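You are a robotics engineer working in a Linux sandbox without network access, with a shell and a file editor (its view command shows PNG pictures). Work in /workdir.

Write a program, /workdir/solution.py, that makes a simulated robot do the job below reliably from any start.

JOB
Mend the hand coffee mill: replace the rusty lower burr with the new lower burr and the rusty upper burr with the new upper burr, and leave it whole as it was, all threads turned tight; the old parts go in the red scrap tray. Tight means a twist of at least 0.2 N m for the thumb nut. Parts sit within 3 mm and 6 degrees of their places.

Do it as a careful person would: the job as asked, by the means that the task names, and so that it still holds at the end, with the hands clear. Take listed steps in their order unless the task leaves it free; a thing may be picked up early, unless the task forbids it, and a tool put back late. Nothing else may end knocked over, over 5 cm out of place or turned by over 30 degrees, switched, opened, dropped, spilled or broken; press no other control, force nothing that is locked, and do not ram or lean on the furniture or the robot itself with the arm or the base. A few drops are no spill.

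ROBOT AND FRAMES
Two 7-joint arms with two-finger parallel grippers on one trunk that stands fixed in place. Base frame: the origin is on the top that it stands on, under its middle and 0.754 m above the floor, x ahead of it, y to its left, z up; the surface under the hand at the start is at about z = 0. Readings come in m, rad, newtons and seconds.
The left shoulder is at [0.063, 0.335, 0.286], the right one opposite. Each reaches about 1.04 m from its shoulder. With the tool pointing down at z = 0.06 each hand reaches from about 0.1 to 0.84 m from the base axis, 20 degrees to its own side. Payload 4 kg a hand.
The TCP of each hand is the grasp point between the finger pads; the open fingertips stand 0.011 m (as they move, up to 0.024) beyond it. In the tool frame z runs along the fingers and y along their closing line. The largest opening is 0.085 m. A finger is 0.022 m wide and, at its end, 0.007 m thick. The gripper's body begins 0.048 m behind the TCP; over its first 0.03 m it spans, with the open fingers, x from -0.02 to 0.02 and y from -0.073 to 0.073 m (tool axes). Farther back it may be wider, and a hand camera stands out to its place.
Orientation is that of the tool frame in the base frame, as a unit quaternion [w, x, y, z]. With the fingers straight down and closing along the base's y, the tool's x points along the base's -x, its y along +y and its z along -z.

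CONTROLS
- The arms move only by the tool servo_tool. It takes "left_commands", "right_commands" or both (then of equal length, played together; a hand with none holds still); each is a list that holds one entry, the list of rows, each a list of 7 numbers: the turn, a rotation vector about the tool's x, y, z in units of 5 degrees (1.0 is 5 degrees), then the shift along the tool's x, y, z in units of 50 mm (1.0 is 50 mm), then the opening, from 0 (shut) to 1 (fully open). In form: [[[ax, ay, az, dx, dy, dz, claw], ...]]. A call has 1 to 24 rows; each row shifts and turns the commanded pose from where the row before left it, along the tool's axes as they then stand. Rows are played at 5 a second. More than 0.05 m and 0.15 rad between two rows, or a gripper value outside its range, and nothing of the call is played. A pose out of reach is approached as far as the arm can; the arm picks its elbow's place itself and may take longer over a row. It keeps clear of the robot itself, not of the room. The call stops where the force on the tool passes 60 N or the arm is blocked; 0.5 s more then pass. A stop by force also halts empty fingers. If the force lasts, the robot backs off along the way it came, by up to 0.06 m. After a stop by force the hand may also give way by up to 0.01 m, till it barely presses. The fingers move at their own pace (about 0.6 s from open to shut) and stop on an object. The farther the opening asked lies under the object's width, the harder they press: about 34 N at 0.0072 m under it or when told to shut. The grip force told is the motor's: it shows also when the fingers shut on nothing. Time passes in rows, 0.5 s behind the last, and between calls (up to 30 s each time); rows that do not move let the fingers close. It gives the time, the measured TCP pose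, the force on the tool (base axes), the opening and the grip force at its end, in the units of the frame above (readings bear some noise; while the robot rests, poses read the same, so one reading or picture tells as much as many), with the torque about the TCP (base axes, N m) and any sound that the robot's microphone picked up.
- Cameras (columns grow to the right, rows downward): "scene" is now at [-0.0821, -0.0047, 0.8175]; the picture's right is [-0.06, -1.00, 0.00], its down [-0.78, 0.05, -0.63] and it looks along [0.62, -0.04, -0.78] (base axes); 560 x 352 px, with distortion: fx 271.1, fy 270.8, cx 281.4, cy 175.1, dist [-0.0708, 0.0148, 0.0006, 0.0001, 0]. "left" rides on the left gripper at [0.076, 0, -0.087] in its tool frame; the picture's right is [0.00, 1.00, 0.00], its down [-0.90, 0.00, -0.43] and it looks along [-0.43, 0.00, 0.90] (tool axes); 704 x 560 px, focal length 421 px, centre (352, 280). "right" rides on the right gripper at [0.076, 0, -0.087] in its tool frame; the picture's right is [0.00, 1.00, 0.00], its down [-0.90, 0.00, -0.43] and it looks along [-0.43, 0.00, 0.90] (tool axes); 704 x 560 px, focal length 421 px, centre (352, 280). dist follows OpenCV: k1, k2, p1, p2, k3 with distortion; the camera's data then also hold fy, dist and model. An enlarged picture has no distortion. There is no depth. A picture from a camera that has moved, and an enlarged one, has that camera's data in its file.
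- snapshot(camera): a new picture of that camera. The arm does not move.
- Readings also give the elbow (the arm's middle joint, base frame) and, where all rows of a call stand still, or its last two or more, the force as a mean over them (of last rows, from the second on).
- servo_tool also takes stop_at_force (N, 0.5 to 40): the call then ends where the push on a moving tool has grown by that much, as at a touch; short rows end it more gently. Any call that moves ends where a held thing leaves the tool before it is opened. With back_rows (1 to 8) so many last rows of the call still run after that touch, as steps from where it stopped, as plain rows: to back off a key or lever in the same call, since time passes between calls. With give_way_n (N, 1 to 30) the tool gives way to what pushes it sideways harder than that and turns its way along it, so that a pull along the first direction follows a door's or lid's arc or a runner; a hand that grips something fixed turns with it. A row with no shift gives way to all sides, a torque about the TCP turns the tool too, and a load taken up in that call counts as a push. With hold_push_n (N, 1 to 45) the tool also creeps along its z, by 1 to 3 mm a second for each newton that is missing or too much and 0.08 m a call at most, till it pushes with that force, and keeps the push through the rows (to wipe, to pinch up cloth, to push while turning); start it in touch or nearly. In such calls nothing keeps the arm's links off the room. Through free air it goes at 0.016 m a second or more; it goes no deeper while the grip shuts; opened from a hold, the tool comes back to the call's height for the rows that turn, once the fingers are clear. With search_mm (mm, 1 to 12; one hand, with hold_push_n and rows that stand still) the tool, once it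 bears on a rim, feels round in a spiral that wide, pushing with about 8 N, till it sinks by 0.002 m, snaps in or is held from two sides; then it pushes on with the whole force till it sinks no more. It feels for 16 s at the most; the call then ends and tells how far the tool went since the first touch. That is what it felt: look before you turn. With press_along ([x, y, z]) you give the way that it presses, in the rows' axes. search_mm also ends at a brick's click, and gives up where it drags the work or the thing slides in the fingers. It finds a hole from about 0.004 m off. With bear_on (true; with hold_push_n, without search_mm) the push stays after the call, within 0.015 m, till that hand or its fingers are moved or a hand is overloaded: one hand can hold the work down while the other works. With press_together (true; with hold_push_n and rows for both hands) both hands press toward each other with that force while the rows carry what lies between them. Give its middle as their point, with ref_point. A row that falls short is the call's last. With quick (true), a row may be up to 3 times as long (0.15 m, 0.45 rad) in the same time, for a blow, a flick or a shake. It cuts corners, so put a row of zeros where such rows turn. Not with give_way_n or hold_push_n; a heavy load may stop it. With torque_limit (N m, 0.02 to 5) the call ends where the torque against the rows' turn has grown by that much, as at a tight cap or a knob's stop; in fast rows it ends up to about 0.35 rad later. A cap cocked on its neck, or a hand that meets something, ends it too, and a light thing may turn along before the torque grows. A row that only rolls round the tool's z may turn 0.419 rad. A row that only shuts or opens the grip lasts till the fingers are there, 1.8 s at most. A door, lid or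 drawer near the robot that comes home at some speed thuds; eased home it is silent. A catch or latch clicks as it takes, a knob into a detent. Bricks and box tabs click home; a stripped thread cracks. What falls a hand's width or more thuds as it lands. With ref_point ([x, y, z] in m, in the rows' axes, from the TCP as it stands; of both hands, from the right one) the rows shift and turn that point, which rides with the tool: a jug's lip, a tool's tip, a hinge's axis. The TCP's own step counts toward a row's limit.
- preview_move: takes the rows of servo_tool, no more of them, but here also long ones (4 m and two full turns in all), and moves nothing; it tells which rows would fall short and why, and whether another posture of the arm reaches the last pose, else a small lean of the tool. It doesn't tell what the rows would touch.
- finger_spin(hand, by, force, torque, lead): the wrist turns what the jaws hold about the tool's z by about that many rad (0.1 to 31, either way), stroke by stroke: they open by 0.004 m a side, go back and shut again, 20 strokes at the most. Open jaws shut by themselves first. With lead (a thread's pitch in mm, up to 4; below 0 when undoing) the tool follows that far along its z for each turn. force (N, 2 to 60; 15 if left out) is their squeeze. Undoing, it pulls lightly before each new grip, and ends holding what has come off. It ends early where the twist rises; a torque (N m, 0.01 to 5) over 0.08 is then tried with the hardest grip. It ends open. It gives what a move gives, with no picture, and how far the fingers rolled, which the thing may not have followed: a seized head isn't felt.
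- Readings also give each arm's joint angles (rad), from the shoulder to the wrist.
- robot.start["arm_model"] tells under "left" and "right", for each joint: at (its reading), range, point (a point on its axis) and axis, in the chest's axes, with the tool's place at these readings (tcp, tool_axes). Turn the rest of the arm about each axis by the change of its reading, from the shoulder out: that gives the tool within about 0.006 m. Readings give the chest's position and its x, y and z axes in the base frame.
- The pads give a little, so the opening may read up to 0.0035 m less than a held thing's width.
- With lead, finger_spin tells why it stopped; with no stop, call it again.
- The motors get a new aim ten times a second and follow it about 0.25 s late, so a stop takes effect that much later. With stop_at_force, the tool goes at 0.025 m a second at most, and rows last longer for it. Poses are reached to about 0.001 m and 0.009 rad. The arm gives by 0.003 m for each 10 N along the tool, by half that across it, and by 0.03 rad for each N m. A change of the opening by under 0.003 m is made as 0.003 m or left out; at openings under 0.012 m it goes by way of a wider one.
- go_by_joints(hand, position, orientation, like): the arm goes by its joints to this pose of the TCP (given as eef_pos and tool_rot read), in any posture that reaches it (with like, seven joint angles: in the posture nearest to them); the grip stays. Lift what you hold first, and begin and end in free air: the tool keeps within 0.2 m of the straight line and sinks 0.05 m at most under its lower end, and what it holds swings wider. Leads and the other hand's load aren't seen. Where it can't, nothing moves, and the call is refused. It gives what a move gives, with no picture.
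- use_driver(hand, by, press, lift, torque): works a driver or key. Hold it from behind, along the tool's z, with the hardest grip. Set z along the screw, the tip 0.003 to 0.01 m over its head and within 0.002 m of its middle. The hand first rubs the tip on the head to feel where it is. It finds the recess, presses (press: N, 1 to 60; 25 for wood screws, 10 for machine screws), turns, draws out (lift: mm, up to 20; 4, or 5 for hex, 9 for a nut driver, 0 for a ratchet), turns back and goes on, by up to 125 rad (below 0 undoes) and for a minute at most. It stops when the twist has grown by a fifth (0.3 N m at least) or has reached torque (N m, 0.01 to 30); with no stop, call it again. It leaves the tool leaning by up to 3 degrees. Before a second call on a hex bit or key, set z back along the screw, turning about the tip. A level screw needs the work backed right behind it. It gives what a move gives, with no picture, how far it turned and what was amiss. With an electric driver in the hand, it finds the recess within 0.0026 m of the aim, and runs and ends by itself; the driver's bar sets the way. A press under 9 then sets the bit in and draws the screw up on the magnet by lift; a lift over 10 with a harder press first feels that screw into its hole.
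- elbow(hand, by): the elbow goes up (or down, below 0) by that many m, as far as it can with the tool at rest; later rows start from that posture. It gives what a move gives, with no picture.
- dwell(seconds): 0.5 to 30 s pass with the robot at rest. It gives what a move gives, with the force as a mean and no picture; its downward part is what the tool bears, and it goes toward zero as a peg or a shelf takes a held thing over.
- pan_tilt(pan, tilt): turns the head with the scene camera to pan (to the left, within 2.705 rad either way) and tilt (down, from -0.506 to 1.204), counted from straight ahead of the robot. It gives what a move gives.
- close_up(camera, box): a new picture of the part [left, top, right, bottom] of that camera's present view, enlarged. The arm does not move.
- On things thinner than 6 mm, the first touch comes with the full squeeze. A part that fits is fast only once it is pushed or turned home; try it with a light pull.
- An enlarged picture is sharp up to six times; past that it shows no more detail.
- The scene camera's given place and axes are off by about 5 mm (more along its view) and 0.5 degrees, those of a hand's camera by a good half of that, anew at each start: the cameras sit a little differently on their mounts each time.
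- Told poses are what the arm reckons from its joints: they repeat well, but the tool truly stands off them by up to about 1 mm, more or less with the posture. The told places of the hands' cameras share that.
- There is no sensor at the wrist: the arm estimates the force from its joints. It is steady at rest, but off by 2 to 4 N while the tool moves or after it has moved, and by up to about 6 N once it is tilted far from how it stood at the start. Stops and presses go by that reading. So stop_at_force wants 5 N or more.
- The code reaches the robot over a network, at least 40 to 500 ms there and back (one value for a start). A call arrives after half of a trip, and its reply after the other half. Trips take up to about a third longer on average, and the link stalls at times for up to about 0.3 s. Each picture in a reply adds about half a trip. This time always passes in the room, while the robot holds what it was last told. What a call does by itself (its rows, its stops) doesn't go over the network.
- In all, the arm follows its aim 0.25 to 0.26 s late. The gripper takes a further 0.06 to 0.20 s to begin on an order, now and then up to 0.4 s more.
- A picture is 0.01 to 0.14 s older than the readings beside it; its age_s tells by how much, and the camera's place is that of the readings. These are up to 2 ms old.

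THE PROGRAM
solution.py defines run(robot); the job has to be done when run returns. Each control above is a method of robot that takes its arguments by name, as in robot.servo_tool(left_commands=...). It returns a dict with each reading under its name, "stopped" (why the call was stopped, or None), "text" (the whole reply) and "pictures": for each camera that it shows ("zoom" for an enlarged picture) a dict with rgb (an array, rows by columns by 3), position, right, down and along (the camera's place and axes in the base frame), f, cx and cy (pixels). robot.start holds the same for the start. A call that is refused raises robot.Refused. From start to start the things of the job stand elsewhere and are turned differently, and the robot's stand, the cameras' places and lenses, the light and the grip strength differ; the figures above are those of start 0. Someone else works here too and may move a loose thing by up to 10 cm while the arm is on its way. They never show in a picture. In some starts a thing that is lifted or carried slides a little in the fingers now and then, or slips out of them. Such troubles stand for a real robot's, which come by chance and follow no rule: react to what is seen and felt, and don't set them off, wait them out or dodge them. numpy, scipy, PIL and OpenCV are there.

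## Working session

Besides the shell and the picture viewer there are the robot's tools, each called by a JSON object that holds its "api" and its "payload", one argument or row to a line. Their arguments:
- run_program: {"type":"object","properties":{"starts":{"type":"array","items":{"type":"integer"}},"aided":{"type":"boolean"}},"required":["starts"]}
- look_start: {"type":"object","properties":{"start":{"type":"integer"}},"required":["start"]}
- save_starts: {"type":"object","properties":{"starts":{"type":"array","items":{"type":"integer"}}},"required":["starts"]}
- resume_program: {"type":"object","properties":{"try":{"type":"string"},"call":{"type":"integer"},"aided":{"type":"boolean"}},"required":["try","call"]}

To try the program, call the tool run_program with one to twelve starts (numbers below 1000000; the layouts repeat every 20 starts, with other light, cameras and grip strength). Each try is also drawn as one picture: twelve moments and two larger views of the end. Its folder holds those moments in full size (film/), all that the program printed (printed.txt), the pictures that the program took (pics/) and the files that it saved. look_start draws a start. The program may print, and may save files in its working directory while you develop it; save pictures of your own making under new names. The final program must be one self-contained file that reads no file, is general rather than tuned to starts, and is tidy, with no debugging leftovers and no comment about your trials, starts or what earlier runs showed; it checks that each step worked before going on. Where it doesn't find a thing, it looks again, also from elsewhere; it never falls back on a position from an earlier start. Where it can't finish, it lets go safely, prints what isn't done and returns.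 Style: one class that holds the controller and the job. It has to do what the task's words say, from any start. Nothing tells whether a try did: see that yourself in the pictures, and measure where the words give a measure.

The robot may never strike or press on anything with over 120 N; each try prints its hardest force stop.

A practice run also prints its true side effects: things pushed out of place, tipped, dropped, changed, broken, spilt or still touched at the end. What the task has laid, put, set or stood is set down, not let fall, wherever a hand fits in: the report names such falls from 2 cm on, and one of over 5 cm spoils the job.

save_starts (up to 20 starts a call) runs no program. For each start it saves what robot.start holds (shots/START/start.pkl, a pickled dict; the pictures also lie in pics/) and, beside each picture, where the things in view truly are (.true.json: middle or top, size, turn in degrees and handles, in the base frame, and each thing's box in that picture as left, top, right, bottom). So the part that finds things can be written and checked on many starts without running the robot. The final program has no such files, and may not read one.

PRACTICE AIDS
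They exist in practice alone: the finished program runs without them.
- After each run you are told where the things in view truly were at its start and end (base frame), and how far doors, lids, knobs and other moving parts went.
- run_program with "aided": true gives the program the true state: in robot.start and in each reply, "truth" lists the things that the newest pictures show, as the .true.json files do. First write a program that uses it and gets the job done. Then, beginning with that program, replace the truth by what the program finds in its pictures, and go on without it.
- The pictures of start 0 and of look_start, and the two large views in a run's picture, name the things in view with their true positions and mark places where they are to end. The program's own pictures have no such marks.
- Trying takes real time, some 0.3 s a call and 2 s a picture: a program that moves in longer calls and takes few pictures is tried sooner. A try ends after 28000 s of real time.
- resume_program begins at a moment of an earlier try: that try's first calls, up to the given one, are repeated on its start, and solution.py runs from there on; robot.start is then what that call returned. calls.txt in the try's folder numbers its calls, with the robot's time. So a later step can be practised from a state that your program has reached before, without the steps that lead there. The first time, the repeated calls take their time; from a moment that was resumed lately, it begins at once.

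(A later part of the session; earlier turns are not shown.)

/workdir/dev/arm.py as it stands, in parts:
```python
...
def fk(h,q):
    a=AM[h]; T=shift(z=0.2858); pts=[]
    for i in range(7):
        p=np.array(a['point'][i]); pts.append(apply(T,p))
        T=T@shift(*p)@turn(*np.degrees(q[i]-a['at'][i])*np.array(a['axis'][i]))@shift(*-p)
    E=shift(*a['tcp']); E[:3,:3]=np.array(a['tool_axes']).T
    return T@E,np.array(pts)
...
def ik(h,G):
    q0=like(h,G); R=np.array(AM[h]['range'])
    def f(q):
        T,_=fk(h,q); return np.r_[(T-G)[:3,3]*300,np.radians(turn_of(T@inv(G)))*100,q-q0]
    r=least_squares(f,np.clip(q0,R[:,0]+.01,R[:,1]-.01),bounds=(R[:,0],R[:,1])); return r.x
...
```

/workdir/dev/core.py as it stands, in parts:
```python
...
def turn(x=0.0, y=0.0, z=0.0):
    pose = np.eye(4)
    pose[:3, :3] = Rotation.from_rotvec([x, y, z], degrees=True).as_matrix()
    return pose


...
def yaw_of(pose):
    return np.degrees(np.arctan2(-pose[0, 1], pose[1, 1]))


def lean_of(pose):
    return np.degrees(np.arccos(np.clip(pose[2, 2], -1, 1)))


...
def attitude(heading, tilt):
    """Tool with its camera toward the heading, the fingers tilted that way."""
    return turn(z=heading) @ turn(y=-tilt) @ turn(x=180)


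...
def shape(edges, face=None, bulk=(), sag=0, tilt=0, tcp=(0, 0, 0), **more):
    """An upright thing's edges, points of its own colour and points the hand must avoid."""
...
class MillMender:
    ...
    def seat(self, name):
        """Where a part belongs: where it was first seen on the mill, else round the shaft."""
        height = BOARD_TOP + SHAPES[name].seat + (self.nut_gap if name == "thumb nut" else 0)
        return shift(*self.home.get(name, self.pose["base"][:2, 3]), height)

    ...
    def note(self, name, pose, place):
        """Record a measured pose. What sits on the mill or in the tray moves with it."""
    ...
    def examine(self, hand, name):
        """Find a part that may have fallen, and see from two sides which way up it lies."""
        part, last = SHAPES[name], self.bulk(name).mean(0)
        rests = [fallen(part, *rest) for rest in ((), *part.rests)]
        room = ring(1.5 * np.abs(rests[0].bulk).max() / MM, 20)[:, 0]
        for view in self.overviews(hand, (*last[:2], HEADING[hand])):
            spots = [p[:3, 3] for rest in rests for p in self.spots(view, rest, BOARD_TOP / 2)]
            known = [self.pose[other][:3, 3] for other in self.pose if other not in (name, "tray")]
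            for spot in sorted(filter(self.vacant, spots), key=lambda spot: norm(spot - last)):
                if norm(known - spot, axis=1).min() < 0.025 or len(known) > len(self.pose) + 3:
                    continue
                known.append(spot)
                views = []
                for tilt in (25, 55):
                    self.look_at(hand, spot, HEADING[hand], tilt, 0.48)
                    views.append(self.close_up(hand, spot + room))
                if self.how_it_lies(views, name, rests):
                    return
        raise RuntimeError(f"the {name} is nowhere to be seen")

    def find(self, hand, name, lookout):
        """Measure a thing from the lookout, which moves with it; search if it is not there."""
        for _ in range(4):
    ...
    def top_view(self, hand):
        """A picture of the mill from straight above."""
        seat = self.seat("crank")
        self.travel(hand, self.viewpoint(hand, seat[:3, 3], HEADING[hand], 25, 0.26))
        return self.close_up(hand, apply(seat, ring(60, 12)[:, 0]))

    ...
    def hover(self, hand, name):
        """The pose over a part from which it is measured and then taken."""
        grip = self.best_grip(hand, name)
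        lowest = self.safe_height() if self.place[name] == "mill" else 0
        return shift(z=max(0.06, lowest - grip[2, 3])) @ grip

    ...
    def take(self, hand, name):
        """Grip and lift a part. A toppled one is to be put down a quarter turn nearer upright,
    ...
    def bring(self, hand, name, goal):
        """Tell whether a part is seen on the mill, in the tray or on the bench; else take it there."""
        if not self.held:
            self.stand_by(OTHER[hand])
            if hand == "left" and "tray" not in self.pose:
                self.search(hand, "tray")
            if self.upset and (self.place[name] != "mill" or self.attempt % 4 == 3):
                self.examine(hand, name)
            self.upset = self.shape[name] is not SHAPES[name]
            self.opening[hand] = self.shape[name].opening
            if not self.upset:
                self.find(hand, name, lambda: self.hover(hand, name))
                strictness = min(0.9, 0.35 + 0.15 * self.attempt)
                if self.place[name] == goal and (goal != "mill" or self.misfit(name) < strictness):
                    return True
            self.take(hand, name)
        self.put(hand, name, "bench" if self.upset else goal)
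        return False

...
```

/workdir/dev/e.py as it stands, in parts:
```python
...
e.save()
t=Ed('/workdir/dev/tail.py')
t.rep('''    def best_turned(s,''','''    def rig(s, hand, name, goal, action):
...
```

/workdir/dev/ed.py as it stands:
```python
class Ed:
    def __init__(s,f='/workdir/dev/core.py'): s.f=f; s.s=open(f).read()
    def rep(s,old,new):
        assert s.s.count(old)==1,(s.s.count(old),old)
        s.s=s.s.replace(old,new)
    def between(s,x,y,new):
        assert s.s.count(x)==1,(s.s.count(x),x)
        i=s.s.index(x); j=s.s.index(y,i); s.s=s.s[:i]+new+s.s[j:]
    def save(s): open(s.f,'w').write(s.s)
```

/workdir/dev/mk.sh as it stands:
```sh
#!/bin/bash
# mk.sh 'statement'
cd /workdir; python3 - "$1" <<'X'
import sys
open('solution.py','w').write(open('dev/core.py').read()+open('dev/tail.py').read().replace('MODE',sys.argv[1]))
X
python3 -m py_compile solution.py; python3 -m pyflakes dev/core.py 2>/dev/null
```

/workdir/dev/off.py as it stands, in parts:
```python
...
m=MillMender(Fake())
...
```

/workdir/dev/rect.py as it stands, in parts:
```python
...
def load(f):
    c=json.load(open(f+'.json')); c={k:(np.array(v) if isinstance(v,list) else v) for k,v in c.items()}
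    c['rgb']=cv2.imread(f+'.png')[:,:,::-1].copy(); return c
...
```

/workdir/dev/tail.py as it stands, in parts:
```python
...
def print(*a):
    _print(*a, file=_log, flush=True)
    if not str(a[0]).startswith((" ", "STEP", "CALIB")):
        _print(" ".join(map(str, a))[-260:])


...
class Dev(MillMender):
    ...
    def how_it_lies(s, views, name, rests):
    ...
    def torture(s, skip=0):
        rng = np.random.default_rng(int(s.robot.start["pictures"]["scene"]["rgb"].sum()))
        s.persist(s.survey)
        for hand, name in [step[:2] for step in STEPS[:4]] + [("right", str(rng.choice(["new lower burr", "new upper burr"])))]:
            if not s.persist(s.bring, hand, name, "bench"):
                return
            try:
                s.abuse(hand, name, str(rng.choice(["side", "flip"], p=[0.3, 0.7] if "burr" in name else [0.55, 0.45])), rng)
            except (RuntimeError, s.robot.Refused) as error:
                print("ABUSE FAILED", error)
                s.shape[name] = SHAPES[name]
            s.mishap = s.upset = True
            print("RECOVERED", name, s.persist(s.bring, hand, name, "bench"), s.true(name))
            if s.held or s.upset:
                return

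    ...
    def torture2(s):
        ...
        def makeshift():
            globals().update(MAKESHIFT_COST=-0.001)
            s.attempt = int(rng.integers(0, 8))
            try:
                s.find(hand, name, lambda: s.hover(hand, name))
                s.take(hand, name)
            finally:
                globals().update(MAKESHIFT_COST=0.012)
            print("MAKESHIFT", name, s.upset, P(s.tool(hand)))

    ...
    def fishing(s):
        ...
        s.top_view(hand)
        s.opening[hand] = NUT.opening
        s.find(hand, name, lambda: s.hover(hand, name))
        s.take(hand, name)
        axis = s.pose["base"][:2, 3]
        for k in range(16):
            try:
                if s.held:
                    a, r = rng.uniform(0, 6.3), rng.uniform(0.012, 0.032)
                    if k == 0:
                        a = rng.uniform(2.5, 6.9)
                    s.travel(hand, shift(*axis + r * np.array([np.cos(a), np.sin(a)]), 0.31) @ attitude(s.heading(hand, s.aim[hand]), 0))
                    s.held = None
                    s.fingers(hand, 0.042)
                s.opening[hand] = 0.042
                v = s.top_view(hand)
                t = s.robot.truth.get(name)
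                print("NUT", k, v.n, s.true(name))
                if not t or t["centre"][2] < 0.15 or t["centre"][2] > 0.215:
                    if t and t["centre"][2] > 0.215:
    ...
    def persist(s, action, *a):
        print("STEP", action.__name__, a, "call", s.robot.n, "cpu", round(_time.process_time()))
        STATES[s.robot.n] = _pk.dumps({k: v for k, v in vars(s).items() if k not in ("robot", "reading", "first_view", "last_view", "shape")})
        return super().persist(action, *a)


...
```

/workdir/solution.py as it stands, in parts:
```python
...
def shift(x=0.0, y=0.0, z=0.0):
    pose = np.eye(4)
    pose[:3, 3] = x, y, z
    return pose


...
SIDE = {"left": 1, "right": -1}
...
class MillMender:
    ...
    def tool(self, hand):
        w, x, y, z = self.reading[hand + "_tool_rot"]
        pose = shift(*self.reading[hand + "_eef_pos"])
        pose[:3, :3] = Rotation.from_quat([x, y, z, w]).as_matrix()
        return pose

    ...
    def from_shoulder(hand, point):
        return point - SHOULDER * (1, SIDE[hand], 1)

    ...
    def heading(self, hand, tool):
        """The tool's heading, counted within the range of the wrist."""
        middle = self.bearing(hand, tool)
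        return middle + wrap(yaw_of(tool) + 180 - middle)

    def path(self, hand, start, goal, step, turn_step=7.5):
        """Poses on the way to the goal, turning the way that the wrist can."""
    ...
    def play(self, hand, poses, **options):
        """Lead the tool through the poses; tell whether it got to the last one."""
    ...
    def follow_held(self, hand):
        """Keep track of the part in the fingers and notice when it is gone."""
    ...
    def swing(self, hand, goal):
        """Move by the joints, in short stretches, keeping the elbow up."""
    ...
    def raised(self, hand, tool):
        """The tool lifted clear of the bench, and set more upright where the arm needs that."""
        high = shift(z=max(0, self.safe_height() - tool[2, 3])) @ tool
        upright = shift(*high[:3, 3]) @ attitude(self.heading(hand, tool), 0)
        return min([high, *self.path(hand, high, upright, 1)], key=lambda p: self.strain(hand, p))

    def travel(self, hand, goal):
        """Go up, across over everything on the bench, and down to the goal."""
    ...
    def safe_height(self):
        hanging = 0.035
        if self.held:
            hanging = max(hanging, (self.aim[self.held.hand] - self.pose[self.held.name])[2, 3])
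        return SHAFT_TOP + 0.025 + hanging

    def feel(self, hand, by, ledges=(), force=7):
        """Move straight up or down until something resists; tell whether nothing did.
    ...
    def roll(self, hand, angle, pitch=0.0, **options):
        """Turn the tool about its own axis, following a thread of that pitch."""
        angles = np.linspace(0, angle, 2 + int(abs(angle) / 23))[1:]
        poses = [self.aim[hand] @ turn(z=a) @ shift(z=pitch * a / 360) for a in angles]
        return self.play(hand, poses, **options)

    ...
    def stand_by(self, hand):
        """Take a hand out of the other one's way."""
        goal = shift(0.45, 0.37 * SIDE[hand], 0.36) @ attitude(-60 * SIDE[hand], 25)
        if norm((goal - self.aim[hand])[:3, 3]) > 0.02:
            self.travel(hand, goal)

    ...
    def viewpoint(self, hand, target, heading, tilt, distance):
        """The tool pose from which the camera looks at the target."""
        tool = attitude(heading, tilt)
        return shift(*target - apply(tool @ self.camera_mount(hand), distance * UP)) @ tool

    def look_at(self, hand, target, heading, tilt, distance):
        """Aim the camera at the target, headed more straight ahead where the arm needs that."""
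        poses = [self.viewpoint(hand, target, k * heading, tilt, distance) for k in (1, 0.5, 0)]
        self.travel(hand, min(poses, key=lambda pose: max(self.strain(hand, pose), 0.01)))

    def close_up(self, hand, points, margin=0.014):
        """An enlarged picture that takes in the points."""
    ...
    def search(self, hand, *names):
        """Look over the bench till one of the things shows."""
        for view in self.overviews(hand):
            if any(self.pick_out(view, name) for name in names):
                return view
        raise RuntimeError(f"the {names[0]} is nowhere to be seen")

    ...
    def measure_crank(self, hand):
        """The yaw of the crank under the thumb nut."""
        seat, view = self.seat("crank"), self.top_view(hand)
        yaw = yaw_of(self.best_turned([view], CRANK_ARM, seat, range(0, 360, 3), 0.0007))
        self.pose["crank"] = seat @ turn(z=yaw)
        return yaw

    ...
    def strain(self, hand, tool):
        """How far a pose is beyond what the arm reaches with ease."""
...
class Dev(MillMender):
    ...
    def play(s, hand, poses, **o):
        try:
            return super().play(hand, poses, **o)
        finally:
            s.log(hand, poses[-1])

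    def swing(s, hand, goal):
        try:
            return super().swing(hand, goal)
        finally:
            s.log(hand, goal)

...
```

```bash
cd /workdir/dev; python3 - <<'X'
from ed import Ed
e=Ed()
e.between('    def swing(self, hand, goal):','    def raised(self','''    def swing(self, hand, goal):
        """Move by the joints in short stretches, keeping the elbow up; where that fails, by rows."""
        side = SIDE[hand]
        upright = max(goal[2, 2], self.aim[hand][2, 2]) < -0.99
        for pose in self.path(hand, self.aim[hand], goal, 0.45, 360 if upright else 45):
            bearing = np.radians(self.bearing(hand, pose))
            wrist = np.radians(self.heading(hand, pose)) - bearing
            try:
                self.reading = self.robot.go_by_joints(
                    hand=hand, position=pose[:3, 3].tolist(),
                    orientation=np.roll(Rotation.from_matrix(pose[:3, :3]).as_quat(), 1).tolist(),
                    like=[-side * bearing, 0.4, 0, 1.5, 0, 1.2, -side * wrist])
                self.aim[hand] = self.tool(hand) if self.reading["stopped"] else pose
                self.follow_held(hand)
            except self.robot.Refused:
                self.play(hand, self.path(hand, self.aim[hand], pose, 0.03))
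            if self.reading["stopped"]:
                raise RuntimeError(f"the {hand} hand did not get where it should")

''')
e.between('    def look_at(self','    def close_up(self','''    def look_at(self, hand, target, heading, tilt, distance):
        """Aim the camera at the target; where the arm needs that, less turned and farther back."""
        toward = self.from_shoulder(hand, target)[:2]
        poses = [shift(*-back * toward) @ self.viewpoint(hand, target, k * heading, tilt, distance)
                 for back in (0, 0.15, 0.3) for k in (1, 0.5, 0)]
        self.travel(hand, min(poses, key=lambda pose: max(self.strain(hand, pose), 0.01)))

''')
e.rep('''                ("left", ((0, 50), (30, 0), (-90, 0), (-90, 50))),
                ("right", ((-70, 0), (160, 0), (45, 0), (70, 50)))):''','''                ("right", ((-70, 0), (160, 0), (45, 0), (70, 50))),
                ("left", ((0, 50), (30, 0), (-90, 0), (-90, 50)))):''')
e.rep('''        self.crank_yaw = self.measure_crank("right")
''','''        self.search("left", "tray")
        self.stand_by("left")
        self.crank_yaw = self.measure_crank("right")
''')
e.rep('''            if hand == "left" and "tray" not in self.pose:
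                self.search(hand, "tray")
''','')
e.rep('''        self.feel(hand, 0.04, force=16)
''','''        if self.aim[hand][2, 3] < self.safe_height():
            self.feel(hand, 0.04, force=16)
''')
e.save()
X
cat >> /tmp/t.py <<'X'
X
cd /workdir; dev/mk.sh 'm.travel("right", shift(.5333,-.1572,.4091)@attitude(70,25))'; sed -i 's/self.first_view = {hand: self.view_of.*/self.first_view = {}/' solution.py; sed -n 120,128p runs/020_start4/calls.txt | cut -c1-200
```

```text
120 287.9 s close_up
121 298.3 s servo_tool
122 301.8 s servo_tool
123 303.2 s servo_tool
124 303.9 s servo_tool
125 305.7 s servo_tool
126 307.9 s servo_tool
127 310.3 s servo_tool
128 311.2 s servo_tool
```

{"api": "resume_program", "payload": {
  "try": "020_start4",
  "call": 125,
  "aided": true
}}

```text
start 4: the program ran to its end; ended at 319 s after 6 calls; force stops 0; side effects: none; picture: runs/021_start4/film.png
truly, at the start (base frame, m): new lower burr middle [0.46, -0.247, 0.019], turned -100.0 degrees; new upper burr middle [0.545, -0.25, 0.023], turned 90.0 degrees; burr housing middle [0.505, 0.02, 0.139], turned 90.0 degrees; bean hopper middle [0.505, 0.02, 0.191], turned 90.0 degrees; mill crank middle [0.505, 0.064, 0.246], turned 90.0 degrees; thumb nut middle [0.505, 0.02, 0.247], turned 90.0 degrees; rusty upper burr middle [0.505, 0.02, 0.14], turned 90.0 degrees; mill scrap top [0.545, 0.275, 0.016], turned 90.0 degrees; coffee mill leaflet middle [0.175, 0.02, 0.133], turned 90.0 degrees; coffee mill base middle [0.508, 0.02, 0.131], turned 90.0 degrees
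truly, at the end (base frame, m): new lower burr middle [0.46, -0.247, 0.019], turned -100.0 degrees; new upper burr middle [0.545, -0.25, 0.023], turned 90.0 degrees; burr housing middle [0.506, 0.019, 0.139], turned 89.0 degrees; bean hopper middle [0.507, 0.018, 0.191], turned 89.0 degrees; mill crank middle [0.563, -0.126, 0.025], turned -102.0 degrees; thumb nut middle [0.516, 0.006, 0.192], turned -81.0 degrees; rusty upper burr middle [0.505, 0.02, 0.14], turned 90.0 degrees; mill scrap top [0.545, 0.275, 0.016], turned 90.0 degrees; red scrap tray middle [0.545, 0.275, 0.025], turned 90.0 degrees; coffee mill base middle [0.508, 0.02, 0.131], turned 90.0 degrees; oak work board middle [0.48, 0.02, 0.006], turned 90.0 degrees
```

```bash
cd /workdir; cat runs/021_start4/log.txt | cut -c1-400; tail -8 runs/021_start4/calls.txt; ls runs/021_start4 runs/021_start4/pics | head -40
```

```text
  [1] t306.9 rt1 r swing.swing [ 560.  -138.9  319.1] h-97.9 e [  4.4   1.6 -11. ] [  4.9   3.6 -23.5] F [0.7, 1.3, 0.5] Tz -0.02 w 0.0851 j [ 0.1  0.9 -0.4  0.5 -0.1  2.1 -2.2] el [ 39.6 -31.2  53.9] ['right hand out of reach, approached as far as the arm can: row 3 (row 3: joint 6 at its end (1 is at the shoulder); short by 0.003 m and 0.14 rad)']
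  [5] t319.4 rt12 r run.travel [ 533.6 -157.2  408.9] h69.8 e [ 0.3  0.  -0.2] [-0.1  0.2 -0.2] F [2.3, 0.2, 0.3] Tz -0.16 w 0.0851 j [ 0.   0.3 -0.1  1.3 -0.4  1.4  1.1] el [ 17.9 -33.   69. ] 
123 303.2 s servo_tool
124 303.9 s servo_tool
125 305.7 s servo_tool
126 306.9 s servo_tool
127 311.0 s go_by_joints
128 313.3 s go_by_joints
129 315.9 s go_by_joints
130 319.4 s go_by_joints
runs/021_start4:
calls.txt
film
film.png
log.pkl
log.txt
printed.txt
solution.pyls: cannot access 'runs/021_start4/pics': No such file or directory
```

```bash
cd /workdir/dev; cat arm.py | head -60; python3 - <<'X'
import pickle,numpy as np
s=pickle.load(open('/workdir/shots/0/start.pkl','rb'))
a=s['arm_model']['right']
print(a)
X
```

```text
from off import *
from scipy.optimize import least_squares
AM=Fake.start['arm_model']
def fk(h,q):
    a=AM[h]; T=shift(z=0.2858); pts=[]
    for i in range(7):
        p=np.array(a['point'][i]); pts.append(apply(T,p))
        T=T@shift(*p)@turn(*np.degrees(q[i]-a['at'][i])*np.array(a['axis'][i]))@shift(*-p)
    E=shift(*a['tcp']); E[:3,:3]=np.array(a['tool_axes']).T
    return T@E,np.array(pts)
def like(h,G):
    s=SIDE[h]; az=np.arctan2(G[1,3]-0.335*s,G[0,3]-0.063)
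    return np.array([-s*az,0.4,0,1.5,0,1.2,-s*(np.radians(m.heading(h,G))-az)])
def ik(h,G):
    q0=like(h,G); R=np.array(AM[h]['range'])
    def f(q):
        T,_=fk(h,q); return np.r_[(T-G)[:3,3]*300,np.radians(turn_of(T@inv(G)))*100,q-q0]
    r=least_squares(f,np.clip(q0,R[:,0]+.01,R[:,1]-.01),bounds=(R[:,0],R[:,1])); return r.x
if __name__=='__main__':
  for mx,my in((.505,.02),(.555,-.03),(.555,.02)):
    T=lambda x,y,z,h,t: shift(x,y,z)@attitude(h,t)
    for h,seq in (('right',[T(.45,-.37,.36,60,25),T(mx,my,.31,70,0),T(mx-.1,my-.11,.31,70,0),T(mx,my+.02,.31,-90,0),T(mx-.1,my-.26,.31,-90,0),T(.45,-.37,.36,60,25),T(mx+.15,my-.23,.31,0,50),T(mx-.05,my-.14,.31,70,50),T(mx,my,.31,70,50),T(mx+.05,my-.35,.31,-90,30),T(mx-.05,my-.14,.31,70,50),T(mx-.045,my-.27,.31,70,50),T(mx,my,.31,70,50),T(mx-.1,my-.26,.31,-90,0)]),
      ('left',[T(.45,.37,.36,-60,25),T(mx-.04,my,.31,-90,0),T(mx-.14,my+.15,.31,-90,0),T(mx,my,.31,-90,50),T(mx-.1,my+.43,.35,-90,50),T(mx,my,.31,-90,50),T(mx+.04,my+.4,.31,-90,37)])):
        Q=[ik(h,G) for G in seq]
        for a,b,G in zip(Q,Q[1:],seq[1:]):
            z=[fk(h,a+k*(b-a))[0][2,3] for k in np.linspace(0,1,15)]
            if (mx,my)!=(.555,-.03) or h=='left': print(h[0],G[:3,3],round(m.heading(h,G)),b,'el',fk(h,b)[1][3],'sag %.0f'%(1000*(min(z[0],z[-1])-min(z))))
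{'at': [0.46286, 0.09233, -0.1391, 1.40098, 0.01239, 1.65195, 2.54277], 'range': [[-3.05433, 3.05433], [-2.19911, 2.19911], [-3.05433, 3.05433], [0.03491, 2.53073], [-3.05433, 3.05433], [-2.04204, 2.04204], [-3.05433, 3.05433]], 'point': [[0.06, -0.33, -0.1283], [0.0624, -0.3348, 0.0], [0.0826, -0.3318, 0.2095], [0.0964, -0.3179, 0.4191], [0.2642, -0.1953, 0.4355], [0.3512, -0.1355, 0.4438], [0.3507, -0.1355, 0.2763]], 'axis': [[0.0, 0.0, 1.0], [-0.4466, 0.8948, 0.0], [-0.0825, -0.0412, -0.9957], [-0.5658, 0.8244, 0.0128], [-0.8225, -0.5633, -0.0783], [-0.565, 0.8251, 0.0004], [0.0025, 0.0012, 1.0]], 'slides': [False, False, False, False, False, False, False], 'tcp': [0.3504, -0.1357, 0.1343], 'tool_axes': [[-1.0, -0.0017, 0.0025], [-0.0017, 1.0, -0.0012], [-0.0025, -0.0012, -1.0]]}
```

```bash
cd /workdir/dev; python3 - <<'X'
from arm import *
for q in ([-0.0,0.8,-0.4,0.8,-0.2,1.8,-2.3],[0.1,0.9,-0.4,0.5,-0.1,2.04,-2.2]):
    T,p=fk('right',q); print(T[:3,3],p[3],p[5],norm(p[5]-p[1]),m.heading('right',T),lean_of(T))
a=shift(.5614,-.1363,.3105)@attitude(-111.2,0)
print(ik('right',a))
X
grep -n "\[11[0-9]\]\|\[12[0-5]\]" ../runs/020_start4/log.txt | grep -E "LIES|FIT" | cut -c1-250
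```

```text
[ 0.56 -0.13  0.32] [ 0.36 -0.34  0.58] [ 0.66 -0.24  0.59] 0.6775754978030325 -108.73068856896461 149.87214475565256
[ 0.56 -0.13  0.34] [ 0.39 -0.3   0.55] [ 0.68 -0.21  0.61] 0.7122457993817529 -98.71032827640948 152.80681649807224
[ 0.37  0.56  0.01  1.08 -0.01  1.5  -2.3 ]
```

```bash
cd /workdir/dev; python3 - <<'X'
from ed import Ed
e=Ed()
e.rep('''                if self.how_it_lies(views, name, rests):
                    return
        raise RuntimeError(f"the {name} is nowhere to be seen")
''','''                if self.how_it_lies(views, name, rests):
                    return
        self.shape[name] = part
        self.note(name, self.seat(name) @ turn(z=yaw_of(self.pose[name])), "mill")
        raise RuntimeError(f"the {name} is not on the bench; it may have fallen onto the shaft")
''')
e.rep('self.attempt % 4 == 3','self.attempt % 3 == 2')
e.save()
e=Ed('/workdir/dev/tail.py')
e.rep('''        s.find(hand, name, lambda: s.hover(hand, name))
        s.take(hand, name)
        axis = s.pose["base"][:2, 3]
        for k in range(16):''','''        s.persist(s.bring, hand, name, "bench")
        print("NUT", -1, s.top_view(hand).n, "none")
        s.take(hand, name)
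        axis = s.pose["base"][:2, 3]
        for k in range(6):''')
e.rep('''                    if k == 0:
                        a = rng.uniform(2.5, 6.9)
''','')
e.rep('rng.uniform(0.012, 0.032)','rng.uniform(0.008, 0.036)')
e.save()
X
cd ..; dev/mk.sh 'm.fishing()'
```

```text
(no output)
```

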